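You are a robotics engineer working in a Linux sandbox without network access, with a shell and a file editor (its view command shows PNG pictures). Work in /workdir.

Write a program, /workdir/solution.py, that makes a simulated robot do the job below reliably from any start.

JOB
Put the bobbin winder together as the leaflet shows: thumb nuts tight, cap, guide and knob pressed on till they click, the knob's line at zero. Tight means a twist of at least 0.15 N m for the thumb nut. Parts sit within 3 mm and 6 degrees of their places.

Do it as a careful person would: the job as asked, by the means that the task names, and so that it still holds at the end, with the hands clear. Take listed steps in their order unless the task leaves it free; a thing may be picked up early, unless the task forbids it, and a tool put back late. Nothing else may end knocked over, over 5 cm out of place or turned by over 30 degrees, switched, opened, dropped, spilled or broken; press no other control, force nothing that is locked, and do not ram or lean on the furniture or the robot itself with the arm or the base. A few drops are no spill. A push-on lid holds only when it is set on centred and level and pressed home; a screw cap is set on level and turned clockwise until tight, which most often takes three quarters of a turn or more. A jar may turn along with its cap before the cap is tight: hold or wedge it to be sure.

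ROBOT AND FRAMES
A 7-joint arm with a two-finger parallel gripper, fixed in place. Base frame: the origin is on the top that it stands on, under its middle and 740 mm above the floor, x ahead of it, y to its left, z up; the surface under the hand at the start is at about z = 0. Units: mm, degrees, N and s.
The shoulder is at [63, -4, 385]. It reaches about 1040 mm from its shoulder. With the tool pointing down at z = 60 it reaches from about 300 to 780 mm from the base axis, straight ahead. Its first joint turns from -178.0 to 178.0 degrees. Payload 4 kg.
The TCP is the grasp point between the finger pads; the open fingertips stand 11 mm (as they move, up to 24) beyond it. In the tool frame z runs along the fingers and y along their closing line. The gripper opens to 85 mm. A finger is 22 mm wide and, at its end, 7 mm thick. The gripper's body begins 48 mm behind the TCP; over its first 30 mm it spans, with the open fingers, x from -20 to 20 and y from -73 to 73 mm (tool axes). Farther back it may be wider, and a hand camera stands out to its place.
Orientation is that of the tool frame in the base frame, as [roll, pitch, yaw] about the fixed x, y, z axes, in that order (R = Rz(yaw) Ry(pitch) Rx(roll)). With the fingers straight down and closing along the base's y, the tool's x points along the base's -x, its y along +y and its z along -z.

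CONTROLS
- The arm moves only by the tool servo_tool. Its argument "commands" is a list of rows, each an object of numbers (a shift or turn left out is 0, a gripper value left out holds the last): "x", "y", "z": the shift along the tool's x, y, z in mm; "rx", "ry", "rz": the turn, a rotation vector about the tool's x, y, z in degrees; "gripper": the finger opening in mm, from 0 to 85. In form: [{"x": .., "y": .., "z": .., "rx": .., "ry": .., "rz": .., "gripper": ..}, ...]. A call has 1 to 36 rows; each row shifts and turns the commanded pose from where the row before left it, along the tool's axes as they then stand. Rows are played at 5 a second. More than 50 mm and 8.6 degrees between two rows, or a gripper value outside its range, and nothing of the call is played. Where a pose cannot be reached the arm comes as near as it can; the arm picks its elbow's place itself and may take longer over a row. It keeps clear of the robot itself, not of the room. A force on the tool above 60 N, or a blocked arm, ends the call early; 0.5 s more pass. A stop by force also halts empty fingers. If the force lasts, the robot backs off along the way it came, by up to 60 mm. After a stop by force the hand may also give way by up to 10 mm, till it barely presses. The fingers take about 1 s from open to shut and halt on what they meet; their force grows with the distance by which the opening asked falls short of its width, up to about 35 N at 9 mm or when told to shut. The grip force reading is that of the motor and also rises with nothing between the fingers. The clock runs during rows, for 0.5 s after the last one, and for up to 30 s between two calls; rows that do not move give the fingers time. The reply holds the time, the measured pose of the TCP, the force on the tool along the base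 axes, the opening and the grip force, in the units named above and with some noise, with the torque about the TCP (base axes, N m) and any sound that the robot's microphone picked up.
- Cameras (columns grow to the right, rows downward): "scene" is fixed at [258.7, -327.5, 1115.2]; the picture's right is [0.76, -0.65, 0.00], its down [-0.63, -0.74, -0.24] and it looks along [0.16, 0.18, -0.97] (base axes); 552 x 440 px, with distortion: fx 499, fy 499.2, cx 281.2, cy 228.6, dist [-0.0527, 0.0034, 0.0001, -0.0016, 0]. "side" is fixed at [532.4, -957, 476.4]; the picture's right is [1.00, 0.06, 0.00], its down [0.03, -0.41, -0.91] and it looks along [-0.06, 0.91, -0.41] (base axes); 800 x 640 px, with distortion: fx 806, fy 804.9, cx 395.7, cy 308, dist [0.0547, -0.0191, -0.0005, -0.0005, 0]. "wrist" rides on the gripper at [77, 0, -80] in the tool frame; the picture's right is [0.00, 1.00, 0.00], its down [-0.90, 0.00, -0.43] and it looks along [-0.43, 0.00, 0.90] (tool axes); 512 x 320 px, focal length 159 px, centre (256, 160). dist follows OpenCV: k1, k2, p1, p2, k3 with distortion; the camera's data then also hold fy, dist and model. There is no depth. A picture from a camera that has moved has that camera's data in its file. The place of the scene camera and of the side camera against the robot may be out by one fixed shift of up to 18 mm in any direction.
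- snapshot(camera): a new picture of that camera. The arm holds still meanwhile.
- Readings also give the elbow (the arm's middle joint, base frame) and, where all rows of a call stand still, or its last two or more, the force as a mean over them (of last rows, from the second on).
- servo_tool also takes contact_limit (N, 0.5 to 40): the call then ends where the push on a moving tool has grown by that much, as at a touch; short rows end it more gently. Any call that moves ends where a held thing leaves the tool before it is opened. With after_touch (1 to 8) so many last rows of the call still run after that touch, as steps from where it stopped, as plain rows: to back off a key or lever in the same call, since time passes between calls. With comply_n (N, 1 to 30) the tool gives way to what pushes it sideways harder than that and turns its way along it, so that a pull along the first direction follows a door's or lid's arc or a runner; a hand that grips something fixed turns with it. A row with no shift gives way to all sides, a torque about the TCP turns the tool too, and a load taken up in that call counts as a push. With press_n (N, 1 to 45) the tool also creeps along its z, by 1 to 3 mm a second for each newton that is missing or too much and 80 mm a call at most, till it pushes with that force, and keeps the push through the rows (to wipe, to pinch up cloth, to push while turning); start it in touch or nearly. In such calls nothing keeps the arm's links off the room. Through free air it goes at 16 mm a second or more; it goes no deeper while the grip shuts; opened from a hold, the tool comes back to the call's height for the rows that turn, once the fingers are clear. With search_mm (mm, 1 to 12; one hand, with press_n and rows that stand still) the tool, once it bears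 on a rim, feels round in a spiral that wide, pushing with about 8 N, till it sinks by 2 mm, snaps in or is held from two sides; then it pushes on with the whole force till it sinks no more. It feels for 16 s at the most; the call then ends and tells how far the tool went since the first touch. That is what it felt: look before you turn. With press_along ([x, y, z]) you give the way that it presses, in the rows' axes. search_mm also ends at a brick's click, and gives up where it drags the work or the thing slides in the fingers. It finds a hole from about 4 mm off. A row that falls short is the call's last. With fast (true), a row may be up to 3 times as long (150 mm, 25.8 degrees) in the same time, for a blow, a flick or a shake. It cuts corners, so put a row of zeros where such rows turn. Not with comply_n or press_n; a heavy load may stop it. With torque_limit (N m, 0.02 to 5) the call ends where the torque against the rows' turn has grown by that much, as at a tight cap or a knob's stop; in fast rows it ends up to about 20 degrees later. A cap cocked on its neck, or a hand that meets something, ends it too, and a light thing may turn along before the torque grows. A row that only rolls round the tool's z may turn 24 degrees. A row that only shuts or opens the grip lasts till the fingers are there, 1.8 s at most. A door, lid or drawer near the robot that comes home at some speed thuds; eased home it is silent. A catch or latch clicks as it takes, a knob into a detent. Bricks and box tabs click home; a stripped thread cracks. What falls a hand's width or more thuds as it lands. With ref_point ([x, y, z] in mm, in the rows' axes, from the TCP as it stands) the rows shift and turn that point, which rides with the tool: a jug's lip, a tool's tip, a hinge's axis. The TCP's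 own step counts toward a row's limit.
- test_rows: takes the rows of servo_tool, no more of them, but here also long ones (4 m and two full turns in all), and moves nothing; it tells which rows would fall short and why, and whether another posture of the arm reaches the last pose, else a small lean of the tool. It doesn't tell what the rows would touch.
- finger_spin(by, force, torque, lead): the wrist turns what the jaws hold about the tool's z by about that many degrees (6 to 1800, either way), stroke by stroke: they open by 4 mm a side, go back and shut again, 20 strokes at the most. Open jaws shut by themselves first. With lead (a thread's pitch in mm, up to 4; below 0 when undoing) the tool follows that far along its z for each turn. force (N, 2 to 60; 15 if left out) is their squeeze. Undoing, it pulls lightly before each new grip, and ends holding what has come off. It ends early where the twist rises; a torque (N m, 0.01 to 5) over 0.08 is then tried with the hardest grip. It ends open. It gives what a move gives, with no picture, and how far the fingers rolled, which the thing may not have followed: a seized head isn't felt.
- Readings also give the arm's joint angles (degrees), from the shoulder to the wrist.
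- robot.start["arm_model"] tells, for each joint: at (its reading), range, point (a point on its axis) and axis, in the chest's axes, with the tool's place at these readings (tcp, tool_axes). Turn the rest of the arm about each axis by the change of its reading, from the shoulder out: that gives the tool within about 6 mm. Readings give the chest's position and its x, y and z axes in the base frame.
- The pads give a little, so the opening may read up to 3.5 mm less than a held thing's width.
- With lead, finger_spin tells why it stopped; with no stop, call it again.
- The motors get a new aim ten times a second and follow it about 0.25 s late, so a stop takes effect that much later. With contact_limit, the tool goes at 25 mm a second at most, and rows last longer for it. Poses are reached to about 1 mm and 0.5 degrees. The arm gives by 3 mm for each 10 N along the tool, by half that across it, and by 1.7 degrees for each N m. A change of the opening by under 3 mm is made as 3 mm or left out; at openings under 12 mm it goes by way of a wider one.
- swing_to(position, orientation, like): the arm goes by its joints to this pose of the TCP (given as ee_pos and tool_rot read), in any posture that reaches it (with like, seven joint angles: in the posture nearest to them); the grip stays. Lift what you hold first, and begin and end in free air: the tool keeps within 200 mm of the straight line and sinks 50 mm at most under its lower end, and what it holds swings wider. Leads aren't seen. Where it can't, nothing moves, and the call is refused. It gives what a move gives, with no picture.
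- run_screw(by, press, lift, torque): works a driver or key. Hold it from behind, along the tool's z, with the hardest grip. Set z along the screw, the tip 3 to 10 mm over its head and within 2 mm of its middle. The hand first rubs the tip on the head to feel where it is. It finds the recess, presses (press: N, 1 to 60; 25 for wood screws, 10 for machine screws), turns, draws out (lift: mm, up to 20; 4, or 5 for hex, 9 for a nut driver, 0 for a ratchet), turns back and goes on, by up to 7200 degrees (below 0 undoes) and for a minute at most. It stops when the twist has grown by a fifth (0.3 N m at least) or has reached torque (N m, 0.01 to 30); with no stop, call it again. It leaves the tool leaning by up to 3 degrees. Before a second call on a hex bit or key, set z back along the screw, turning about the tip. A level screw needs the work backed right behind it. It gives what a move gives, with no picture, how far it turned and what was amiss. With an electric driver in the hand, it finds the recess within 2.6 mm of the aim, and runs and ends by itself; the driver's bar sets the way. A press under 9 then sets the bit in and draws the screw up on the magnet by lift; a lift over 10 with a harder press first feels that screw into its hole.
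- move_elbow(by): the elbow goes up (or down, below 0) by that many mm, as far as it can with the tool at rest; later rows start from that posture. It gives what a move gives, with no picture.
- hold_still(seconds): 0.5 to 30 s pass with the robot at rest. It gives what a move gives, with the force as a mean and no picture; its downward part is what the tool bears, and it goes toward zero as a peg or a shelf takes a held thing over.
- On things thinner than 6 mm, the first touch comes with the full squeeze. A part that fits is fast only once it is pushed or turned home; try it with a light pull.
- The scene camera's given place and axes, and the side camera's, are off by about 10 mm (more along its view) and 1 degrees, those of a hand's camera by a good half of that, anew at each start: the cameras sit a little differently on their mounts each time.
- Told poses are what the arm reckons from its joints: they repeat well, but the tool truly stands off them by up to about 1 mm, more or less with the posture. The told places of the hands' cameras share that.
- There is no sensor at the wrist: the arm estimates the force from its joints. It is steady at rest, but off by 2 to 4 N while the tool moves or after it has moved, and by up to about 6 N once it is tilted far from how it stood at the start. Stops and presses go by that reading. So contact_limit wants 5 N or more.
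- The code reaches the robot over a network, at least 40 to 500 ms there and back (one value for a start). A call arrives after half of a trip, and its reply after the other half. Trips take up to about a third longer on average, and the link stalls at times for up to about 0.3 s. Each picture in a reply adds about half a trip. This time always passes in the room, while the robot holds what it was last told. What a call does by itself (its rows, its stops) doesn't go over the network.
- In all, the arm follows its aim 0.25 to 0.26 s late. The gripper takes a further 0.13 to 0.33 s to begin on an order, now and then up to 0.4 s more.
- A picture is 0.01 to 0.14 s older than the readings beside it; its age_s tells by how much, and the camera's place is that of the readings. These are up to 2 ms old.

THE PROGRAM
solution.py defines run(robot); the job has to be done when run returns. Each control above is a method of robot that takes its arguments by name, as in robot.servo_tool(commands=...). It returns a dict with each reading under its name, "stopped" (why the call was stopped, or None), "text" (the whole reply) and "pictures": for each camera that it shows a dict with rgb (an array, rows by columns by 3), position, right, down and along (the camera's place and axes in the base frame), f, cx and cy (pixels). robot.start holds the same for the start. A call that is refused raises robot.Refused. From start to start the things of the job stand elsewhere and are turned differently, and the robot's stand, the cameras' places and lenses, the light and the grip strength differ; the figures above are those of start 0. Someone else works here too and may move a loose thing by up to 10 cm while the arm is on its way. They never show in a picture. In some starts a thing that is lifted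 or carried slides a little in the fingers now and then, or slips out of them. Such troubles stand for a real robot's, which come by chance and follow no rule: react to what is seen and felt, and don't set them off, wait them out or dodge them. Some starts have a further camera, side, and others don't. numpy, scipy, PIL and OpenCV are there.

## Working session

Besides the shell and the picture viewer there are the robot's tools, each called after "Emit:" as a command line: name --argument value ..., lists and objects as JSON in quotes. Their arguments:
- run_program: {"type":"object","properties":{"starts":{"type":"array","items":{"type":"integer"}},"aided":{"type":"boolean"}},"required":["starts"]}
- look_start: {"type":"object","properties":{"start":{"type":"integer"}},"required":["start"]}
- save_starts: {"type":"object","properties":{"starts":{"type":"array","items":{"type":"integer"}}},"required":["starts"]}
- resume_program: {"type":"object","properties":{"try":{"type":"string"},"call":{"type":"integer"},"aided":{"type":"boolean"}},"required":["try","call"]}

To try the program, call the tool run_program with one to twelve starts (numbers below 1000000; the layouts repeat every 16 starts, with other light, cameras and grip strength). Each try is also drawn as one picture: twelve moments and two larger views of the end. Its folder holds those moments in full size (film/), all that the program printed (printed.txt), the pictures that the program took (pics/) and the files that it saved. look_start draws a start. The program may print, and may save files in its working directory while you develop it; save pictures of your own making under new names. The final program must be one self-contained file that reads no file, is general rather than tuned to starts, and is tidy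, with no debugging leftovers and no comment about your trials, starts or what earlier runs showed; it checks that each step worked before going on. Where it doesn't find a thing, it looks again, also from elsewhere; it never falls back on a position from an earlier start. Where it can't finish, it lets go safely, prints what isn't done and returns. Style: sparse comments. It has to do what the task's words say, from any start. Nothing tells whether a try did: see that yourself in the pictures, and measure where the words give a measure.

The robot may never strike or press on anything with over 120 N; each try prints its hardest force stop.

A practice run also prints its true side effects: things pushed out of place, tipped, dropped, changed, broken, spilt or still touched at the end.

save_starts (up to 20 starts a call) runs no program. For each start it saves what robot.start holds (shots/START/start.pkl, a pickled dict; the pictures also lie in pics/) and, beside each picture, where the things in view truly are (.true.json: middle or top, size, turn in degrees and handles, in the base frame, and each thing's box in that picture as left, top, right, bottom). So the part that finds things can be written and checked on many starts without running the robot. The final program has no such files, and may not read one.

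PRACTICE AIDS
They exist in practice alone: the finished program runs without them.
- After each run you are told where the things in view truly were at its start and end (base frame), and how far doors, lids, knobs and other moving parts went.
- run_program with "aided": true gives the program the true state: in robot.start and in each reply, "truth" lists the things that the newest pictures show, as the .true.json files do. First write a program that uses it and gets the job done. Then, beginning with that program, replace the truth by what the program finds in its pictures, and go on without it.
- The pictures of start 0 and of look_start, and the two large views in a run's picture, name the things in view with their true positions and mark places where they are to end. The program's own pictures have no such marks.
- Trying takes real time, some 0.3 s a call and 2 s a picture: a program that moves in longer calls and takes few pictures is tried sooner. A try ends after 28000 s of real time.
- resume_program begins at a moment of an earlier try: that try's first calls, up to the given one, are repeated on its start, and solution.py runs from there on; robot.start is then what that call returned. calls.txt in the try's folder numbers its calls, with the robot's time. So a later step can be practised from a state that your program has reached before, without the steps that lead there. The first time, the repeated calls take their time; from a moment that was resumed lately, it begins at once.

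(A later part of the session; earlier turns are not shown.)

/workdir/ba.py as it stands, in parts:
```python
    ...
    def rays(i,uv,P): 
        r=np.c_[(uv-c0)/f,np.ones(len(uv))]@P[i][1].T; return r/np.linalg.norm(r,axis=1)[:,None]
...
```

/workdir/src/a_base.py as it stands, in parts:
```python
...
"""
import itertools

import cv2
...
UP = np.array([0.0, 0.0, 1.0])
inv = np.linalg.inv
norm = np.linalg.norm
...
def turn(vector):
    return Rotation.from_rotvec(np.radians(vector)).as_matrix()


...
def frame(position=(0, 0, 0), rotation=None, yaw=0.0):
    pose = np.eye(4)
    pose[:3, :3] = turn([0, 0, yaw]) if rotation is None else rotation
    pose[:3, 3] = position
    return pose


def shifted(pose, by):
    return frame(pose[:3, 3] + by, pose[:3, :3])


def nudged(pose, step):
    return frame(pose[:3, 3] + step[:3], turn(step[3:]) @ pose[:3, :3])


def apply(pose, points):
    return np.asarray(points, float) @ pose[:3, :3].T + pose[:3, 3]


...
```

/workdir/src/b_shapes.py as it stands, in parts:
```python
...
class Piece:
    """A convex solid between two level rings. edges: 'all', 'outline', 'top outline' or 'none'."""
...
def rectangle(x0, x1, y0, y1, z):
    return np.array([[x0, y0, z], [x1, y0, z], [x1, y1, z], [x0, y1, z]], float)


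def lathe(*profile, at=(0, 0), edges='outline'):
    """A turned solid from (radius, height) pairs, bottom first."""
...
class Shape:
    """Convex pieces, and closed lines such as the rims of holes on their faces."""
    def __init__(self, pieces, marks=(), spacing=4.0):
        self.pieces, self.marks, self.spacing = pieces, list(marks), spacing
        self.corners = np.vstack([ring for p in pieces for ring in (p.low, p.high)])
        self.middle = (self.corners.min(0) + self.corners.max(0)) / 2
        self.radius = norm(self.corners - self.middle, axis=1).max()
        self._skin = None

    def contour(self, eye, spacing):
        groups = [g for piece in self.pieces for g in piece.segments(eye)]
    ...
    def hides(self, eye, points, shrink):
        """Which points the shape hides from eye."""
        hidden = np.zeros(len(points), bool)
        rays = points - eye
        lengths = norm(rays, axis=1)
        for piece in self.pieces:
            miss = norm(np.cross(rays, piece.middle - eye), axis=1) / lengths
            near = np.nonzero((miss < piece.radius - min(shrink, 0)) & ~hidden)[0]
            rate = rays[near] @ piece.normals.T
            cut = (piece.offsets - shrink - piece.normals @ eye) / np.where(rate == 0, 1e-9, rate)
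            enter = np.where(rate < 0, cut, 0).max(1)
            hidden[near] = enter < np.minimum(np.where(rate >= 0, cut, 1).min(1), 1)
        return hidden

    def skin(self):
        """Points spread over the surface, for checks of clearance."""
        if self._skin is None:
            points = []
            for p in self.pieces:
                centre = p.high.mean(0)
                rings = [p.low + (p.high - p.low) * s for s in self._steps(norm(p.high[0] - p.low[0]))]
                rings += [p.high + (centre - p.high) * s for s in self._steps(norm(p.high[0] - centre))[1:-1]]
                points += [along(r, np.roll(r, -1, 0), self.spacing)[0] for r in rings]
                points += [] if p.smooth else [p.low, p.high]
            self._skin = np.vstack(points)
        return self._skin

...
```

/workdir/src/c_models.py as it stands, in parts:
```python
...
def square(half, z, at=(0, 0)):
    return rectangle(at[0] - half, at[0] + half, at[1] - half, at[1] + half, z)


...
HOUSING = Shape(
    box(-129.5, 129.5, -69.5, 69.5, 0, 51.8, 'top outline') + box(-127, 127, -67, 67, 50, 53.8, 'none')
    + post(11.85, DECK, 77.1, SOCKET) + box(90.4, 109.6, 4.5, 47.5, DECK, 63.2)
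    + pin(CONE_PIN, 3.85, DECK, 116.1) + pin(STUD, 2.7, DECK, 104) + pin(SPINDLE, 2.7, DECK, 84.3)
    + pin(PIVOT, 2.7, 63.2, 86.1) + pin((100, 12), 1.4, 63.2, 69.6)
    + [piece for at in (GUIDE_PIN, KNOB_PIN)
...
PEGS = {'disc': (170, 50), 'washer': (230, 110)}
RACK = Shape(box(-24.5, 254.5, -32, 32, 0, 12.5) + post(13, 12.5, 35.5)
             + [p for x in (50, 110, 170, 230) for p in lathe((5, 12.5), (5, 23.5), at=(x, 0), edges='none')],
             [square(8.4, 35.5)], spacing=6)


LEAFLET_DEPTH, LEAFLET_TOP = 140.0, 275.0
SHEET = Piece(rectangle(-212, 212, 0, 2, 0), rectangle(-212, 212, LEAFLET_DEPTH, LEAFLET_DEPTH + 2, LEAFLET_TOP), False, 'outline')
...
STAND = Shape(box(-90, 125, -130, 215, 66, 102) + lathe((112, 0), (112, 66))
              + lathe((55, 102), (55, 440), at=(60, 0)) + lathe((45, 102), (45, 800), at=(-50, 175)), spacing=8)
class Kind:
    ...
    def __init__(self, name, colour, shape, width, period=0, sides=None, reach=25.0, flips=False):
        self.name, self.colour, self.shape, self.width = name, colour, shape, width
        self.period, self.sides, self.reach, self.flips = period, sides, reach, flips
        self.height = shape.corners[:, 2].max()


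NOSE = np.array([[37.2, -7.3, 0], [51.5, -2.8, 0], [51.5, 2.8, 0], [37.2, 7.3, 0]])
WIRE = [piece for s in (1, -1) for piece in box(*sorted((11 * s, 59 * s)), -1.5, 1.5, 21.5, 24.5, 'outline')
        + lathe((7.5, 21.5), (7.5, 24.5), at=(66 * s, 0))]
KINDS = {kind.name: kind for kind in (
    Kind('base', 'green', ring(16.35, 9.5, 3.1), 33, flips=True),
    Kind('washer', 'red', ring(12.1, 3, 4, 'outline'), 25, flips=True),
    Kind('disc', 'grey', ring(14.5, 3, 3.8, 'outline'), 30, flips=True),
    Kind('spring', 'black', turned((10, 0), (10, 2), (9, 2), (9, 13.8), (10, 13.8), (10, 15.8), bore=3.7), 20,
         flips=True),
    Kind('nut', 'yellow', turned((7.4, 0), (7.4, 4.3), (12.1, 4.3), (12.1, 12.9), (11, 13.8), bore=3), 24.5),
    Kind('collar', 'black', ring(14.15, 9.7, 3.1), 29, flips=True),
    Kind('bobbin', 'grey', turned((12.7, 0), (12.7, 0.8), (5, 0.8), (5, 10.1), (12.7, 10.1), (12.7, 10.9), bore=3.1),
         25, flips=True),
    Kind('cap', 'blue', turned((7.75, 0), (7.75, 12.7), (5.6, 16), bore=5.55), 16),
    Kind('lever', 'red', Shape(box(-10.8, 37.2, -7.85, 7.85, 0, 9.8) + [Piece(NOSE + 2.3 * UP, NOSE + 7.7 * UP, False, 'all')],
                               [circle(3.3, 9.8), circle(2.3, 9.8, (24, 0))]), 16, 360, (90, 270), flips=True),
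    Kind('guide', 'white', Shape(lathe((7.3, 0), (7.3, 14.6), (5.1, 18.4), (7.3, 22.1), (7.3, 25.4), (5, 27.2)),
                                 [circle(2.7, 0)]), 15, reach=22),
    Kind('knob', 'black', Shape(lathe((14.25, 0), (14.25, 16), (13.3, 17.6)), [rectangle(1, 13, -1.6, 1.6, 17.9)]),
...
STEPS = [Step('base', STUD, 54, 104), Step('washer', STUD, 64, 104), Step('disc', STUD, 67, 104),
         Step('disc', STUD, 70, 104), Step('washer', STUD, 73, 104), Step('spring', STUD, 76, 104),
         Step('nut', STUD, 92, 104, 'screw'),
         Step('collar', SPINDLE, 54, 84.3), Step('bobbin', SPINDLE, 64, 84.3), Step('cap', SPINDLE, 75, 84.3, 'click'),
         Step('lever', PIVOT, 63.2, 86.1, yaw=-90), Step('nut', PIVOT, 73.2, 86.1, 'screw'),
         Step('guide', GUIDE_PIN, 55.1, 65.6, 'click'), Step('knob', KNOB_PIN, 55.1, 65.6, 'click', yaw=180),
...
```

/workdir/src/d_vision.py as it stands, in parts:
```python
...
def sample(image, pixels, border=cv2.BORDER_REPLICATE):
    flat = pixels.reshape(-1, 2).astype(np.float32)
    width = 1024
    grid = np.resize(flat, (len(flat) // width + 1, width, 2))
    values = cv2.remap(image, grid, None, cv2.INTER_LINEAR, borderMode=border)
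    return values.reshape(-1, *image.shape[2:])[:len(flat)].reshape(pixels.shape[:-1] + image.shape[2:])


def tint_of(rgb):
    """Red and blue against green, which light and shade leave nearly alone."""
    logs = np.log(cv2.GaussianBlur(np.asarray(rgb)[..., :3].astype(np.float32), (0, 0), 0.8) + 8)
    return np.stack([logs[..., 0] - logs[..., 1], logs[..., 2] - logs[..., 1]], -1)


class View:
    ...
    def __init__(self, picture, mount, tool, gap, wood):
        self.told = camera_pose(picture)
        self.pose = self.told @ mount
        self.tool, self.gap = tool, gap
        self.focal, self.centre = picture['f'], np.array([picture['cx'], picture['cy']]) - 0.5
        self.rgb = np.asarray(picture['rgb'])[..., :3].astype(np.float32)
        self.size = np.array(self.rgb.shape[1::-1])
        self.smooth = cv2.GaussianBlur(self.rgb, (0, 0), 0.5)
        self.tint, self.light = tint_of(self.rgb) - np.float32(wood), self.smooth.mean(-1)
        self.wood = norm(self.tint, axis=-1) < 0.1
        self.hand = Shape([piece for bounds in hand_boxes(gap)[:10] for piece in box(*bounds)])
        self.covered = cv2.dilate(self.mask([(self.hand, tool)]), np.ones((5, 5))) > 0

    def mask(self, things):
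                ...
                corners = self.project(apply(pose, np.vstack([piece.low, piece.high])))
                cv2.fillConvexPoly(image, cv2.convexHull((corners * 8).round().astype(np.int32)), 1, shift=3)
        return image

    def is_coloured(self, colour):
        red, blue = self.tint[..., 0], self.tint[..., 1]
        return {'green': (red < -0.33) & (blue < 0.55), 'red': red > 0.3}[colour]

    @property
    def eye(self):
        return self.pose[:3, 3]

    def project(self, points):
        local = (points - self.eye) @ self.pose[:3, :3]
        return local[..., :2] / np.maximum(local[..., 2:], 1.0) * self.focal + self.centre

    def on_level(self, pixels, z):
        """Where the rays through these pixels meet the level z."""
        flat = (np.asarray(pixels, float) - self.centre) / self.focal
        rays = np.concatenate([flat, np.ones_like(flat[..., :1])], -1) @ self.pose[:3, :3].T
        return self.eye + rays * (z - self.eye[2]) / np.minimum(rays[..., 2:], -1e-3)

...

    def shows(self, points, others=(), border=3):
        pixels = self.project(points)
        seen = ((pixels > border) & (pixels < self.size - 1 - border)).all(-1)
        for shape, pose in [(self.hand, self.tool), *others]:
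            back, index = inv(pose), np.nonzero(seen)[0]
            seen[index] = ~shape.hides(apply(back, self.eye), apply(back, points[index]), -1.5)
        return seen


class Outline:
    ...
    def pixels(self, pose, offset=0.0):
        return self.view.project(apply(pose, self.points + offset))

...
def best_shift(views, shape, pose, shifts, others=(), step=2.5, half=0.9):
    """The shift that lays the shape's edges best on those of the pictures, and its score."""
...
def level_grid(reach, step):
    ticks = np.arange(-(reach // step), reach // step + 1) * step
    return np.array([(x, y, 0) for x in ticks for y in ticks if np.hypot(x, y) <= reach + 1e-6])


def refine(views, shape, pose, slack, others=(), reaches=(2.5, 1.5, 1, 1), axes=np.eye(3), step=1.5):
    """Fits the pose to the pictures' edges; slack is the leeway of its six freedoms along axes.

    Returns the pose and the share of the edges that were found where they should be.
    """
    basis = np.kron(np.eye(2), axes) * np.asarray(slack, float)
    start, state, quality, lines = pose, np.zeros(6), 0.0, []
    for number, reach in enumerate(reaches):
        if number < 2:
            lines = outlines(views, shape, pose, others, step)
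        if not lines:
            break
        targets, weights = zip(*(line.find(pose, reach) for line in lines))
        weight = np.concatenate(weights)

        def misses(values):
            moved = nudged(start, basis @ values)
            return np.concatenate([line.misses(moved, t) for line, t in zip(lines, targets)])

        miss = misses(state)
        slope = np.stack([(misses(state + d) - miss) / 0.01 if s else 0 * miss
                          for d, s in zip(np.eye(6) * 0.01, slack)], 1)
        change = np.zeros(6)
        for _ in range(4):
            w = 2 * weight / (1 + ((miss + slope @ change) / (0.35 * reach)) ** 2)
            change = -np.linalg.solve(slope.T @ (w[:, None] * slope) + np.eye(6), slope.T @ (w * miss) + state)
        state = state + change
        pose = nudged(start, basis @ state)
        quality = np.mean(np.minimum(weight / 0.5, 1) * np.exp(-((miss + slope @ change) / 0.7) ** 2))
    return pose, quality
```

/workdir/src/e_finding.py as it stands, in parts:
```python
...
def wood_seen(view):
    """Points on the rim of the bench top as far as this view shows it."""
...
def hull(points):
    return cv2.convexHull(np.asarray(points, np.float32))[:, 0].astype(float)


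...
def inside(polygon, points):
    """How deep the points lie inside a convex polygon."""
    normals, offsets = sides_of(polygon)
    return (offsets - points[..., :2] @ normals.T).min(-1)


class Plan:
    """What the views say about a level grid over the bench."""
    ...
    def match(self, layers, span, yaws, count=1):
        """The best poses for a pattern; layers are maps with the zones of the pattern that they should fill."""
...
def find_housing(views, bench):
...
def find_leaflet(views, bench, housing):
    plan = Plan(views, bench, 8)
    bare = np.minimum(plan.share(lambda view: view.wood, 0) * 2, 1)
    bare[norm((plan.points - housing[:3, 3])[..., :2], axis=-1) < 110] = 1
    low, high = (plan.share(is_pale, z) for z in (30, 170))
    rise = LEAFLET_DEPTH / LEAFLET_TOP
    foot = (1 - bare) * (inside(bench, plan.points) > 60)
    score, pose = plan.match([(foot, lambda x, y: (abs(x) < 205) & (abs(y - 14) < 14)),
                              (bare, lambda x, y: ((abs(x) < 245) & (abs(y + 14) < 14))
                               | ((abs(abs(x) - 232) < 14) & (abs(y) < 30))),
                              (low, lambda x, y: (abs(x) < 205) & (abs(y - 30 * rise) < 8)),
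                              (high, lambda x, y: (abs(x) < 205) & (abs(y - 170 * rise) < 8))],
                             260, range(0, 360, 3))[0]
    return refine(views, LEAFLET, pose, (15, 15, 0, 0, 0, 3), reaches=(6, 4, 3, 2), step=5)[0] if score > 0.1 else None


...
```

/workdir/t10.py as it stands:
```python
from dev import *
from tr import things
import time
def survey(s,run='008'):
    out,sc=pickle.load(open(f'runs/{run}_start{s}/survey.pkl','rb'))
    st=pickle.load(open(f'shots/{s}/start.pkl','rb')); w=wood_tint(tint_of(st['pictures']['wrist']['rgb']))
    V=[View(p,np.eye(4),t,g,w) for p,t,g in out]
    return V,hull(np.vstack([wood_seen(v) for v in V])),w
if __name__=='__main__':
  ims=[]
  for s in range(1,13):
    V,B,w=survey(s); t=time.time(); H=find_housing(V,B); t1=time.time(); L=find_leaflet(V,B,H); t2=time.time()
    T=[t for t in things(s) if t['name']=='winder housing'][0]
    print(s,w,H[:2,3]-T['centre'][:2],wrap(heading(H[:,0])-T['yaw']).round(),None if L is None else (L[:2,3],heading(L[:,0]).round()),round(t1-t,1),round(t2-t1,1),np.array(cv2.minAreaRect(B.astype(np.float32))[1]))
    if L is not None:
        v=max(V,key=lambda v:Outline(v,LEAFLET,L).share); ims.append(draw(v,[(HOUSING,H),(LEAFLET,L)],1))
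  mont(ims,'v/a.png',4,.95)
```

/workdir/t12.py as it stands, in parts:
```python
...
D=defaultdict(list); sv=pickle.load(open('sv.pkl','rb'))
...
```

```bash
cd /workdir && sed -i '/matplotlib/,$d' t12.py && cat >> t12.py <<'E'
for n,l in D.items():
    l=np.array(l)[:,:3]; print(f'{n:22s}',len(l),*[np.percentile(l[:,k],[0,10,50,90,100]) for k in range(3)])
o=np.array(D['other'])
for name,m in (('blue',(o[:,1]>.55)),('white',(o[:,2]>1.2)&(o[:,1]>0.1)&(o[:,1]<.55)),('black',(o[:,2]<.5)&(o[:,1]<.55)&(o[:,1]>0))):
    print(name,m.sum(),*[np.percentile(o[m,k],[0,10,50,90,100]) for k in range(3)])
print(o[(abs(o[:,1])<.2)&(abs(o[:,0])<.2)].round(2).tolist())
E
python t12.py
```

```text
other                  239 [-0.46 -0.19  0.02  0.06  0.55] [-0.69 -0.23 -0.09  0.42  0.68] [0.35 0.57 0.92 1.32 1.68]
quilting thread cone   11 [0.04 0.07 0.17 0.19 0.23] [0.52 0.6  0.81 0.87 0.87] [0.37 0.42 0.55 0.78 0.82]
felt washer            10 [0.5  0.52 0.58 0.62 0.63] [0.09 0.1  0.13 0.14 0.15] [0.66 0.67 0.69 0.73 0.73]
tension disc           11 [-0.17 -0.16 -0.09 -0.07 -0.07] [0.2  0.2  0.21 0.28 0.29] [0.72 0.8  0.86 1.91 2.23]
drive collar           29 [-0.16 -0.14 -0.12 -0.08 -0.07] [0.17 0.21 0.26 0.29 0.31] [0.34 0.36 0.4  0.42 0.44]
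eyelet bar             22 [-0.45 -0.41 -0.34 -0.21 -0.14] [0.07 0.09 0.13 0.18 0.23] [0.52 0.54 0.62 0.73 1.04]
empty bobbin           12 [-0.22 -0.21 -0.17 -0.09 -0.05] [0.16 0.19 0.28 0.33 0.34] [0.88 0.9  1.46 1.74 2.05]
stop lever             18 [0.3  0.36 0.55 0.75 0.8 ] [0.03 0.05 0.13 0.19 0.24] [0.65 0.69 0.77 0.88 0.93]
cone holder            9 [0.09 0.09 0.12 0.17 0.18] [-1.03 -0.95 -0.7  -0.48 -0.46] [0.53 0.6  0.8  0.92 1.06]
tension base           12 [-0.51 -0.47 -0.43 -0.35 -0.31] [0.12 0.12 0.13 0.18 0.19] [0.54 0.55 0.6  0.62 0.71]
felt pad               8 [-0.2  -0.2  -0.18 -0.17 -0.17] [0.29 0.29 0.31 0.33 0.33] [0.72 0.73 0.74 0.77 0.78]
tension spring         10 [-0.14 -0.11 -0.08 -0.04 -0.03] [0.14 0.15 0.2  0.26 0.28] [0.33 0.37 0.45 0.53 0.63]
thumb nut              7 [-0.19 -0.06  0.09  0.11  0.11] [-0.65 -0.64 -0.61 -0.17  0.11] [0.44 0.44 0.46 1.58 1.75]
square mast            3 [-0.12 -0.08  0.08  0.11  0.11] [-0.09 -0.08 -0.07  0.18  0.24] [0.77 0.78 0.83 1.2  1.29]
blue 11 [-0.35 -0.34 -0.25 -0.21 -0.2 ] [0.55 0.56 0.61 0.66 0.68] [0.45 0.49 0.57 0.68 0.69]
white 27 [-0.21 -0.2  -0.15 -0.13 -0.13] [0.21 0.23 0.25 0.27 0.31] [1.2  1.29 1.45 1.58 1.68]
black 7 [-0.16 -0.16 -0.14 -0.13 -0.12] [0.26 0.27 0.29 0.3  0.3 ] [0.35 0.36 0.44 0.47 0.47]
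[[0.06, -0.11, 0.8, 1.0], [0.04, -0.11, 0.88, 1.0], [0.05, -0.09, 0.91, 1.0], [0.05, -0.1, 0.86, 1.0], [0.05, -0.1, 0.92, 1.0], [0.05, -0.09, 0.86, 1.0], [0.05, -0.1, 0.92, 1.0], [0.04, -0.1, 0.89, 1.0], [0.06, -0.1, 0.92, 1.0], [0.04, -0.1, 0.9, 1.0], [0.05, -0.09, 0.91, 1.0], [0.05, -0.09, 0.87, 1.0], [0.05, -0.1, 0.93, 1.0], [0.06, -0.09, 0.93, 1.0], [-0.1, 0.17, 1.16, 1.0], [-0.07, 0.14, 1.06, 1.0], [0.04, -0.1, 0.92, 1.0], [0.05, -0.1, 0.89, 1.0], [0.04, -0.1, 0.91, 1.0], [0.05, -0.09, 0.91, 1.0], [0.05, -0.1, 0.94, 1.0], [0.04, -0.1, 0.96, 1.0], [0.05, -0.09, 0.91, 1.0], [-0.07, 0.14, 1.14, 1.0], [0.05, -0.1, 0.9, 2.0], [0.05, -0.1, 0.92, 2.0], [0.04, -0.09, 0.92, 2.0], [0.04, -0.09, 0.95, 2.0], [0.05, -0.09, 0.97, 2.0], [0.05, -0.09, 0.94, 2.0], [-0.18, 0.04, 1.35, 2.0], [0.06, -0.09, 0.93, 2.0], [0.06, -0.09, 0.88, 2.0], [0.06, -0.09, 0.88, 2.0], [0.06, -0.09, 0.89, 2.0], [-0.03, 0.1, 1.0, 3.0], [-0.04, 0.1, 1.09, 3.0], [0.11, -0.03, 0.98, 3.0], [-0.1, 0.02, 1.03, 4.0], [0.04, -0.1, 0.92, 4.0], [0.04, -0.1, 0.94, 4.0], [0.04, -0.1, 0.94, 4.0], [-0.05, 0.13, 1.07, 4.0], [0.06, -0.09, 0.92, 4.0], [0.06, -0.09, 0.9, 4.0], [0.06, -0.09, 0.94, 4.0], [0.05, -0.09, 0.92, 4.0], [0.06, -0.09, 0.93, 4.0], [0.1, -0.07, 0.91, 4.0], [0.06, -0.09, 0.9, 4.0], [0.06, -0.1, 0.88, 4.0], [0.06, -0.09, 0.91, 4.0], [0.06, -0.1, 0.87, 4.0], [0.06, -0.09, 0.93, 4.0], [0.06, -0.08, 0.97, 4.0], [0.05, -0.09, 0.89, 4.0], [0.06, -0.1, 0.89, 4.0], [0.06, -0.1, 0.87, 4.0], [0.05, -0.09, 0.93, 4.0], [-0.06, 0.16, 1.15, 5.0], [0.1, -0.01, 0.94, 5.0], [0.05, -0.1, 0.89, 6.0], [0.05, -0.1, 0.85, 6.0], [0.05, -0.11, 0.88, 6.0], [0.04, -0.1, 0.89, 6.0], [0.01, 0.12, 0.9, 6.0], [0.06, -0.09, 0.86, 6.0], [0.05, -0.09, 0.93, 6.0], [-0.08, 0.18, 1.15, 6.0], [-0.09, 0.16, 1.06, 6.0], [0.06, -0.09, 0.92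, 6.0], [0.04, -0.1, 0.91, 6.0], [-0.05, 0.09, 1.11, 7.0], [-0.06, 0.1, 1.08, 7.0], [-0.06, 0.1, 1.08, 7.0], [-0.03, 0.1, 1.09, 7.0], [0.04, -0.1, 0.93, 8.0], [0.05, -0.11, 0.86, 8.0], [0.07, -0.11, 0.87, 8.0], [0.04, -0.12, 0.86, 8.0], [0.03, -0.12, 0.84, 8.0], [-0.07, 0.18, 1.13, 8.0], [0.11, -0.02, 0.95, 8.0], [0.04, -0.1, 0.9, 8.0], [0.05, -0.1, 0.92, 8.0], [0.04, -0.1, 0.88, 8.0], [0.05, -0.1, 0.91, 8.0], [0.05, -0.11, 0.91, 9.0], [0.05, -0.11, 0.88, 9.0], [0.05, -0.1, 1.01, 9.0], [-0.01, 0.11, 0.82, 9.0], [0.05, -0.11, 0.88, 9.0], [0.05, -0.1, 0.85, 9.0], [0.07, -0.13, 0.83, 9.0], [-0.04, 0.1, 1.05, 9.0], [-0.1, 0.02, 1.02, 9.0], [-0.11, 0.04, 1.05, 9.0], [-0.11, 0.05, 1.07, 9.0], [-0.1, 0.05, 1.04, 9.0], [-0.09, 0.06, 1.04, 9.0], [-0.09, 0.07, 1.05, 9.0], [-0.09, 0.08, 1.06, 9.0], [-0.03, 0.1, 1.05, 9.0], [0.05, -0.1, 1.0, 9.0], [0.04, -0.11, 0.94, 9.0], [-0.07, 0.09, 1.06, 10.0], [-0.07, 0.08, 1.05, 10.0], [-0.06, 0.08, 1.1, 10.0], [-0.06, 0.09, 1.08, 10.0], [-0.06, 0.09, 1.07, 10.0], [-0.05, 0.09, 1.07, 10.0], [0.04, -0.1, 0.85, 10.0], [0.06, -0.09, 0.9, 11.0], [0.05, -0.1, 0.76, 11.0], [0.07, -0.09, 0.93, 11.0], [0.03, -0.1, 0.95, 11.0], [0.05, -0.09, 0.93, 11.0], [0.04, -0.1, 0.93, 11.0], [0.04, -0.1, 0.93, 11.0], [-0.07, 0.16, 1.09, 11.0], [0.03, -0.1, 0.92, 11.0], [0.03, -0.1, 0.94, 11.0], [0.03, -0.1, 0.91, 11.0], [0.04, -0.1, 0.94, 11.0], [0.05, -0.09, 0.95, 11.0], [-0.05, 0.13, 1.05, 11.0], [0.04, -0.1, 0.94, 11.0], [-0.1, 0.04, 1.03, 11.0], [-0.1, 0.05, 1.08, 11.0], [-0.1, 0.06, 1.05, 11.0], [0.04, -0.1, 0.92, 11.0], [0.04, -0.1, 0.91, 11.0], [0.04, -0.1, 0.91, 11.0], [0.03, -0.1, 0.91, 11.0], [0.04, -0.1, 0.93, 11.0], [0.04, -0.1, 0.91, 11.0], [-0.04, 0.1, 1.01, 11.0], [-0.04, 0.1, 1.08, 12.0], [-0.06, 0.14, 1.08, 12.0], [-0.07, 0.14, 1.04, 12.0], [0.07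, -0.09, 0.86, 12.0], [0.06, -0.09, 0.94, 12.0]]
```

```bash
cd /workdir && python - <<'E'
s=open('/workdir/src/c_models.py').read()
old=s[s.index("LEAFLET_DEPTH, LEAFLET_TOP"):s.index("STAND =")]
s=s.replace(old,'''LEAFLET_SLOPE = 150 / 265
LEAFLET = Shape([Piece(rectangle(-210.5, 210.5, 3, 5, 4), rectangle(-210.5, 210.5, 150, 152, 265), False, 'outline'),
                 Piece(rectangle(-211, 211, 4, 192, 0), rectangle(-211, 211, 151, 154, 264), False, 'none')], spacing=12)
''')
old=s[s.index("        self.height = shape.corners"):s.index("NOSE =")]
s=s.replace(old,'''        self.height = shape.corners[:, 2].max()
        core = max(shape.pieces, key=lambda piece: np.ptp(np.vstack([piece.low, piece.high]), axis=0).prod())
        self.centre = core.middle
        self.core = np.vstack([core.middle + (np.vstack([core.low, core.high]) - core.middle) * s for s in (0.5, 0.75)])
        self.stances = {'upright': np.eye(3)}
        if not flips:
            self.stances['inverted'] = turn([180, 0, 0])
        if self.height > 0.4 * width:
            self.stances['lying'] = min((turn([0, angle, 0]) for angle in np.arange(80, 100.1, 0.5)),
                                        key=lambda rotation: self.resting(rotation)[2, 3] + (rotation @ self.centre)[2])

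    def resting(self, rotation, at=(0, 0, 0)):
        """The pose, so turned, with its centre over a point and its lowest corner level with it."""
        offset = np.r_[(rotation @ self.centre)[:2], (self.shape.corners @ rotation[2]).min()]
        return frame(np.asarray(at) - offset, rotation)

    def flipped(self, pose):
        return pose @ frame(self.height * UP, turn([180, 0, 0]))


''')
open('/workdir/src/c_models.py','w').write(s)

s=open('/workdir/src/d_vision.py').read()
old=s[s.index("        self.tint, self.light ="):s.index("        self.hand = Shape")]
s=s.replace(old,'''        self.tint, self.light = tint_of(self.rgb) - np.float32(wood), self.smooth.mean(-1)
        deeper, across = self.tint @ np.float32([0.45, -0.89]), self.tint @ np.float32([0.89, 0.45])
        self.wood = np.hypot(np.where(deeper > 0, deeper / 0.19, deeper / 0.11), across / 0.095) < 1
        self.colours = {}
''')
old=s[s.index("    def is_coloured"):s.index("    @property\n    def eye")]
s=s.replace(old,'''    def coloured(self, name):
        if not self.colours:
            red, blue, wood = self.tint[..., 0], self.tint[..., 1], self.wood.astype(np.float32)
            usual = np.median(self.light[self.wood]) if self.wood.any() else self.light.mean()
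            near, weight = (cv2.blur(image, (41, 41)) for image in (self.light * wood, wood))
            light = self.light * (weight + 0.01) / (near + 0.01 * usual)
            plain = (blue > 0.13) & (blue < 0.45) & (red > -0.3) & (red < 0.1)
            self.colours = {'red': (red > 0.27) & (blue > -0.12), 'green': (red < -0.27) & (blue < 0.33),
                            'blue': (blue > 0.45) & (red < -0.12), 'purple': (blue > 0.42) & (red > -0.08),
                            'yellow': (blue < -0.27) | ((light > 1.3) & (blue < 0.1) & ~self.wood),
                            'black': plain & (light < 0.62), 'grey': plain & (light > 0.45),
                            'white': plain & (light > 0.85), 'plain': plain}
        return self.colours[name]

    def share(self, mask, points):
        return sample(mask.astype(np.float32), self.project(points)).mean()

    def moved(self, tool):
        """The same camera with the hand elsewhere, to tell what it would show."""
        view = copy.copy(self)
        view.pose, view.tool = tool @ inv(self.tool) @ self.pose, tool
        return view

''')
s=s.replace("""        seen = ((pixels > border) & (pixels < self.size - 1 - border)).all(-1)
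        for shape, pose in [(self.hand, self.tool), *others]:
""","""        seen = ((pixels > border) & (pixels < self.size - 1 - border)).all(-1)
        columns, rows = pixels[seen].round().astype(int).T
        hand = [(self.hand, self.tool)] if self.covered[rows, columns].any() else []
        for shape, pose in [*hand, *others]:
""")
s=s.replace("""            back, index = inv(pose), np.nonzero(seen)[0]
            seen[index] = ~shape.hides(apply(back, self.eye), apply(back, points[index]), -1.5)
""","""            back, index = inv(pose), np.nonzero(seen)[0]
            if len(index):
                seen[index] = ~shape.hides(apply(back, self.eye), apply(back, points[index]), shrink)
""").replace("def shows(self, points, others=(), border=3):","def shows(self, points, others=(), border=3, shrink=-1.5):")
open('/workdir/src/d_vision.py','w').write(s)

s=open('/workdir/src/b_shapes.py').read()
old=s[s.index("        rays = points - eye\n"):s.index("    def skin(self)")]
s=s.replace(old,'''        rays = points - eye
        lengths = norm(rays, axis=1)[:, None]
        middles, radii = self.bounds[:, :3] - eye, self.bounds[:, 3] - min(shrink, 0)
        ahead = np.clip(rays @ middles.T / lengths, 0, lengths)
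        close = (middles ** 2).sum(1) - 2 * ahead * (rays @ middles.T) / lengths + ahead ** 2 < radii ** 2
        for number in np.nonzero(close.any(0))[0]:
            piece, near = self.pieces[number], np.nonzero(close[:, number] & ~hidden)[0]
            rate = rays[near] @ piece.normals.T
            cut = (piece.offsets - shrink - piece.normals @ eye) / np.where(rate == 0, 1e-9, rate)
            enter = np.where(rate < 0, cut, 0).max(1)
            hidden[near] = enter < np.minimum(np.where(rate >= 0, cut, 1).min(1), 1)
        return hidden

''')
s=s.replace("        self._skin = None\n\n    def contour","        self.bounds = np.array([[*piece.middle, piece.radius] for piece in pieces])\n        self._skin = None\n\n    def contour")
open('/workdir/src/b_shapes.py','w').write(s)
s=open('/workdir/src/a_base.py').read()
s=s.replace("import itertools\n","import copy\nimport itertools\n")
open('/workdir/src/a_base.py','w').write(s)

s=open('/workdir/src/e_finding.py').read()
s=s.replace("is_coloured","coloured").replace("    rise = LEAFLET_DEPTH / LEAFLET_TOP\n","").replace("30 * rise","30 * LEAFLET_SLOPE").replace("170 * rise","170 * LEAFLET_SLOPE")
s+='''

def find_rack(views, bench, others):
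    plan = Plan(views, bench, 4)

    def over(name):
        return lambda x, y: np.hypot(abs(x + 140 - np.mean(PEGS[name])) - 60, y) < 11

    board = plan.share(lambda view: view.tint[..., 0] > 0.06, 12)
    score, pose = plan.match([(plan.share(lambda view: view.coloured('red'), 26), over('washer')),
                              (plan.share(lambda view: view.coloured('grey'), 26), over('disc')),
                              (board, lambda x, y: (abs(x + 25) < 135) & (abs(abs(y) - 23) < 7))],
                             165, range(0, 360, 3))[0]
    if score < 0.02:
        return None
    return refine(views, FULL_RACK, pose @ frame([-140, 0, 0]), (4, 4, 0, 0, 0, 2), others, (2.5, 2, 1.5, 1), step=2.5)[0]


def blobs(view, known, bench):
    """Colours and middles of the patches on the bench that no known thing explains."""
    free = (cv2.dilate(view.mask(known), np.ones((5, 5))) == 0) & ~view.covered
    for colour in ('purple', 'red', 'green', 'blue', 'yellow', 'plain'):
        mask = (view.coloured(colour) & free).astype(np.uint8)
        mask = cv2.morphologyEx(cv2.morphologyEx(mask, cv2.MORPH_CLOSE, np.ones((2, 2))), cv2.MORPH_OPEN, np.ones((3, 3)))
        free &= cv2.dilate(mask, np.ones((5, 5))) == 0
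        _, _, stats, middles = cv2.connectedComponentsWithStats(mask)
        for area, middle in zip(stats[1:, 4], middles[1:]):
            point = view.on_level(middle, 8)
            area = area * view.grain(point) ** 2 * (view.pose[:3, 2] @ (point - view.eye)) / norm(point - view.eye)
            if inside(bench, point) > 8 and norm(point - view.eye) < 2.2 * view.eye[2] and 60 < area < 7000:
                yield colour, middle, area


def judge(views, kind, pose, others, slack=(2, 2, 0.5, 0, 0, 8)):
    """Fits a resting part to the views; returns a score from 0 to 1 and the pose."""
    core = apply(pose, kind.core)
    views = [view for view in views if view.shows(core, others, shrink=0).mean() > 0.6]
    finest = min((view.grain(core[0]) for view in views), default=0)
    views = sorted((v for v in views if v.grain(core[0]) < 1.6 * finest), key=lambda v: v.grain(core[0]))[:4]
    if not views:
        return 0.0, pose
    centred = frame(-kind.centre)
    shape = kind.shape
    round_and_upright = not kind.period and abs(pose[2, 2]) > 0.99
    slack = (*slack[:5], 0 if round_and_upright else slack[5])
    pose, quality = refine(views, shape, pose, slack, others, (2, 1.5, 1, 1), pivot=kind.centre)
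    tone = np.mean([view.share(view.coloured(kind.colour), apply(pose, kind.core)) for view in views])
    return quality * min(1.0, 0.15 + tone / 0.6), pose


def identify(view, views, colour, pixel, area, others, level=0.0):
    """The kinds that a patch could be, each with its best score and pose."""
    options = {}
    for kind in KINDS.values():
        if kind.colour != colour and not (colour == 'plain' and kind.colour in ('black', 'grey', 'white')):
            continue
        for stance, rotation in kind.stances.items():
            if kind.name == 'mast' and stance != 'lying':
                continue
            period = (180 if kind.flips else 360) if stance == 'lying' else kind.period
            guesses = []
            for yaw in np.arange(0, max(period, 1), 15):
                pose = kind.resting(turn([0, 0, yaw]) @ rotation, level * UP)
                centre = apply(pose, kind.centre)
                pose = shifted(pose, view.on_level(pixel, centre[2]) - centre)
                if yaw == 0 and not fits_patch(view, kind, pose, area):
                    break
                grain = view.grain(apply(pose, kind.centre))
                guesses.append(best_shift([view], kind.shape, pose, level_grid(max(2 * grain, 3), max(0.7 * grain, 1))))
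            usual = stance == ('lying' if kind.name == 'guide' else 'upright')
            for pose, _ in sorted(guesses, key=lambda guess: -guess[1])[:2]:
                score, pose = judge(views, kind, pose, others)
                score *= 1 if usual else 0.85
                if score > options.get(kind, (0.1,))[0]:
                    options[kind] = score, pose
    return options


def fits_patch(view, kind, pose, area):
    """Whether the part, so placed, is about the size and the shade of the patch."""
    core = apply(pose, kind.core)
    ray = core.mean(0) - view.eye
    size = cv2.contourArea(cv2.convexHull(view.project(core).astype(np.float32))) / 0.75 ** 2
    size *= view.grain(core.mean(0)) ** 2 * (view.pose[:3, 2] @ ray) / norm(ray)
    return 0.25 < area / size < (9 if kind.name == 'bobbin' else 3)
'''
s=s.replace("    centred = frame(-kind.centre)\n    shape = kind.shape\n","").replace("refine(views, shape, pose, slack, others, (2, 1.5, 1, 1), pivot","refine(views, kind.shape, pose, slack, others, (2, 1.5, 1, 1), pivot")
open('/workdir/src/e_finding.py','w').write(s)

s=open('/workdir/src/d_vision.py').read()
s=s.replace("axes=np.eye(3), step=1.5):","axes=np.eye(3), step=1.5,\n           pivot=(0, 0, 0)):").replace("""    start, state, quality, lines = pose, np.zeros(6), 0.0, []
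""","""    start, back = pose @ frame(pivot), inv(frame(pivot))
    state, quality, lines = np.zeros(6), 0.0, []
""").replace("moved = nudged(start, basis @ values)","moved = nudged(start, basis @ values) @ back").replace("pose = nudged(start, basis @ state)","pose = nudged(start, basis @ state) @ back")
open('/workdir/src/d_vision.py','w').write(s)
s=open('/workdir/src/c_models.py').read()
s=s.replace("             [square(8.4, 35.5)], spacing=6)\n","""             [square(8.4, 35.5)], spacing=6)
FULL_RACK = Shape(RACK.pieces + [piece for name, radius in (('disc', 14.5), ('washer', 12.1)) for x in PEGS[name]
                                 for piece in lathe((radius, 24), (radius, 27), at=(x, 0))])
""")
open('/workdir/src/c_models.py','w').write(s)
E
cat > src/g_bench.py <<'E'
# ---------------------------------------------------------------- what is where

class Part:
    """A loose thing, with the kinds that it could be and the finest grain at which it was seen."""

    def __init__(self, options, grain, lift=6.0):
        self.options, self.grain, self.lift = options, grain, lift
        self.kind = max(options, key=lambda kind: options[kind][0])

    @property
    def pose(self):
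        return self.options[self.kind][1]

    @property
    def centre(self):
        return apply(self.pose, self.kind.centre)


class Bench:
    """The bench and the things on it, as last seen."""

    def __init__(self):
        self.outline = self.housing = self.leaflet = self.rack = None
        self.parts, self.mounted = [], []

    def widen(self, views):
        known = [] if self.outline is None else [self.outline]
        self.outline = hull(np.vstack(known + [wood_seen(view) for view in views]))

    def fixtures(self):
        things = [(STAND, np.eye(4)), (HOUSING, self.housing), (LEAFLET, self.leaflet), (RACK, self.rack)]
        return ([(shape, pose) for shape, pose in things if pose is not None]
                + [(kind.shape, self.housing @ pose) for kind, pose in self.mounted])

    def things(self, without=None):
        return self.fixtures() + [(part.kind.shape, part.pose) for part in self.parts if part is not without]

    def stock_rack(self):
        for name, places in PEGS.items():
            self.parts += [Part({KINDS[name]: (0.8, self.rack @ frame([x, 0, 24]))}, 0, lift=10) for x in places]
        self.parts.append(Part({KINDS['mast']: (0.8, self.rack @ frame([0, 0, 13.5]))}, 0, lift=30))

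    def scan(self, views, held=()):
        """Brings the loose parts up to date with these views."""
        for view in sorted(views, key=lambda view: view.eye[2]):
            screens = self.fixtures() + list(held)
            doubted = []
            for part in list(self.parts):
                core = apply(part.pose, part.kind.core)
                if part.kind.name == 'mast' or not view.shows(core, self.things(part) + list(held), 6, 0).all():
                    continue
                if view.grain(part.centre) < 3 and view.share(view.wood, core) > 0.5:
                    self.parts.remove(part)
                elif view.grain(part.centre) < 0.65 * part.grain:
                    doubted.append(part)
            known = screens + [(part.kind.shape, part.pose) for part in self.parts if part not in doubted]
            for colour, pixel, area in blobs(view, known, self.outline):
                options = identify(view, views, colour, pixel, area, known)
                if options and max(score for score, _ in options.values()) > 0.4:
                    part = Part(options, view.grain(view.on_level(pixel, 0)))
                    self.admit(part, doubted)
            for part in doubted:
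                part.grain = view.grain(part.centre)

    def admit(self, part, doubted):
        """Adds a part, unless a better explanation has its place."""
        def score(one):
            return max(score for score, _ in one.options.values()) * (0.6 if one in doubted else 1)

        rivals = [other for other in self.parts if norm(other.centre - part.centre) < 0.4 * (other.kind.width + part.kind.width) + 4]
        if all(score(part) > score(other) for other in rivals):
            self.parts = [other for other in self.parts if other not in rivals] + [part]

    def choose(self, wanted):
        """Shares the parts out among the kinds still wanted, and returns those for the first."""
        scores = np.array([[part.options.get(kind, (0,))[0] for part in self.parts] + [0] for kind in wanted])
        chosen = []
        for row, column in zip(*linear_sum_assignment(scores, maximize=True)):
            if scores[row, column] > 0.3:
                self.parts[column].kind = wanted[row]
                chosen += [self.parts[column]] if wanted[row] is wanted[0] else []
        return chosen
E
cat > t13.py <<'E'
from t10 import *
import sys
NAMES={'tension base':'base','felt washer':'washer','tension disc':'disc','tension spring':'spring','stop lever':'lever','drive collar':'collar','empty bobbin':'bobbin','felt pad':'pad','cone holder':'holder','quilting thread cone':'cone','square mast':'mast','eyelet bar':'bar','thumb nut':'nut'}
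def report(b,s):
    T=things(s%16); used=set(); bad=[]
    for st in STEPS: pass
    b.choose([st.kind for st in STEPS])
    for t in T:
        if t['name'] not in NAMES: continue
        d=[norm(apply(p.pose,p.kind.shape.middle)[:2]-t['centre'][:2]) for p in b.parts]; k=int(np.argmin(d)); p=b.parts[k]
        if d[k]>20: bad.append('MISS '+NAMES[t['name']]); continue
        used.add(k)
        if p.kind.name!=NAMES[t['name']] or p.pose[2,2]<.9: bad.append(f"{NAMES[t['name']]}->{p.kind.name}/{p.pose[2,2]:.0f} "+str({k.name:round(float(v[0]),2) for k,v in p.options.items()}))
    print('  bad',bad); print('  rest',[(p.kind.name,round(float(p.options[p.kind][0]),2),int(round(p.pose[2,2])),*p.centre[:2].round().astype(int).tolist()) for k,p in enumerate(b.parts) if k not in used], 'min score %.2f'%min(b.parts[k].options[b.parts[k].kind][0] for k in used))
if __name__=='__main__':
  ims=[]
  for s in map(int,sys.argv[1:]):
    V,B,w=survey(s); b=Bench(); b.widen(V); b.housing=find_housing(V,B); b.housing=refine(V,HOUSING,b.housing,(5,5,0,0,0,2),reaches=(3,2,2))[0]; b.leaflet=find_leaflet(V,B,b.housing)
    t=time.time(); b.rack=find_rack(V,B,b.fixtures()); b.stock_rack(); t1=time.time(); b.scan(V); print(s,round(t1-t,1),round(time.time()-t1,1)); report(b,s)
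E
python t13.py 1 2 3 4 5 6 7 8 9 10 11 12
```

```text
1 1.4 3.5
  bad ["spring->bobbin/0 {'spring': 0.19, 'bobbin': 0.43, 'guide': 0.16}", "bobbin->disc/1 {'disc': 0.75}"]
  rest [('nut', 0.65, 1, 696, -204), ('guide', 0.57, 0, 743, -378), ('spring', 0.39, 0, 174, 369), ('cap', 0.59, 1, 656, -250)] min score 0.43
2 1.4 5.0
  bad ['MISS bar', 'MISS nut']
  rest [('cap', 0.44, 1, 443, -386), ('knob', 0.77, 1, 213, 137), ('guide', 0.6, 0, 100, 300)] min score 0.46
3 1.6 5.5
  bad ['MISS nut']
  rest [('spring', 0.68, 1, 247, 396), ('nut', 0.54, 1, 680, -205), ('knob', 0.89, 1, 253, 83), ('cap', 0.5, 1, 534, -436), ('guide', 0.53, 0, 727, -452), ('washer', 0.51, 1, 518, 104), ('disc', 0.42, 1, 480, 169)] min score 0.41
4 1.4 5.5
  bad ['MISS spring', 'MISS collar', 'MISS bobbin', "holder->nut/1 {'nut': 0.57, 'holder': 0.55}", 'MISS cone', 'MISS bar', 'MISS nut']
  rest [('disc', 0.55, 1, 188, 227), ('bobbin', 0.45, 0, 193, 356), ('bobbin', 0.41, 0, 572, -188)] min score 0.48
5 1.4 4.3
  bad ['MISS spring', 'MISS bar', 'MISS nut']
  rest [('nut', 0.52, 1, 586, -250), ('guide', 0.42, 0, 758, -276), ('guide', 0.41, 0, 574, -349), ('knob', 0.82, 1, 114, 304), ('spring', 0.55, 0, -2, 297)] min score 0.43
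6 1.5 4.9
  bad ["bobbin->disc/1 {'disc': 0.53, 'bobbin': 0.43, 'guide': 0.44, 'pad': 0.17}", 'MISS holder', 'MISS bar']
  rest [('nut', 0.41, 1, 686, -309), ('guide', 0.45, 0, 654, -282), ('bobbin', 0.66, 0, 47, 238), ('knob', 0.37, 0, 262, 191)] min score 0.46
7 1.0 2.7
  bad ["lever->washer/1 {'washer': 0.9, 'lever': 0.2}"]
  rest [('nut', 0.79, 1, 129, 277), ('guide', 0.7, 0, 81, 293), ('knob', 0.6, 1, 976, 258), ('cap', 0.59, 1, 290, 294), ('guide', 0.56, 0, 263, 174)] min score 0.40
8 1.4 3.4
  bad ["spring->spring/0 {'spring': 0.52, 'bobbin': 0.34}", "bobbin->bobbin/0 {'disc': 0.91, 'collar': 0.14, 'bobbin': 0.39, 'knob': 0.12, 'pad': 0.22}", 'MISS pad', 'MISS bar', 'MISS nut']
  rest [('nut', 0.5, 1, 633, -298), ('guide', 0.35, -1, 555, -423)] min score 0.39
9 1.4 3.2
  bad ['MISS spring', "bobbin->disc/1 {'disc': 0.43, 'pad': 0.15}", 'MISS nut']
  rest [('cap', 0.55, 1, 516, -373), ('guide', 0.5, 0, 627, -370), ('spring', 0.69, 1, 177, 200), ('nut', 0.66, 1, 585, -311), ('bobbin', 0.68, 1, 231, 157)] min score 0.43
10 1.1 2.6
  bad ['MISS spring', 'MISS lever', "bobbin->disc/1 {'disc': 0.87, 'collar': 0.13, 'knob': 0.12, 'pad': 0.21}", "holder->holder/-1 {'nut': 0.39, 'holder': 0.54}", 'MISS bar']
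  rest [('bobbin', 0.57, 1, 220, -464), ('guide', 0.62, 1, 422, -259), ('guide', 0.55, 0, 109, -486), ('lever', 0.64, 0, 81, -208), ('cap', 0.85, 1, 131, -385), ('knob', 0.55, 1, 371, 401)] min score 0.41
11 1.4 1.7
  bad ['MISS pad']
  rest [('knob', 0.78, 1, 22, 368), ('nut', 0.48, 0, 636, -208), ('cap', 0.64, 1, 597, -185), ('guide', 0.64, 0, 486, -176)] min score 0.61
12 1.4 2.7
  bad ['MISS spring', "pad->disc/1 {'disc': 0.86, 'spring': 0.17, 'collar': 0.26, 'bobbin': 0.81, 'guide': 0.13, 'knob': 0.28}"]
  rest [('cap', 0.54, 1, 471, -330), ('nut', 0.56, 1, 534, -246), ('guide', 0.46, 0, 567, -330), ('disc', 0.49, 1, 251, 525), ('bobbin', 0.8, 0, 259, 32)] min score 0.38
```

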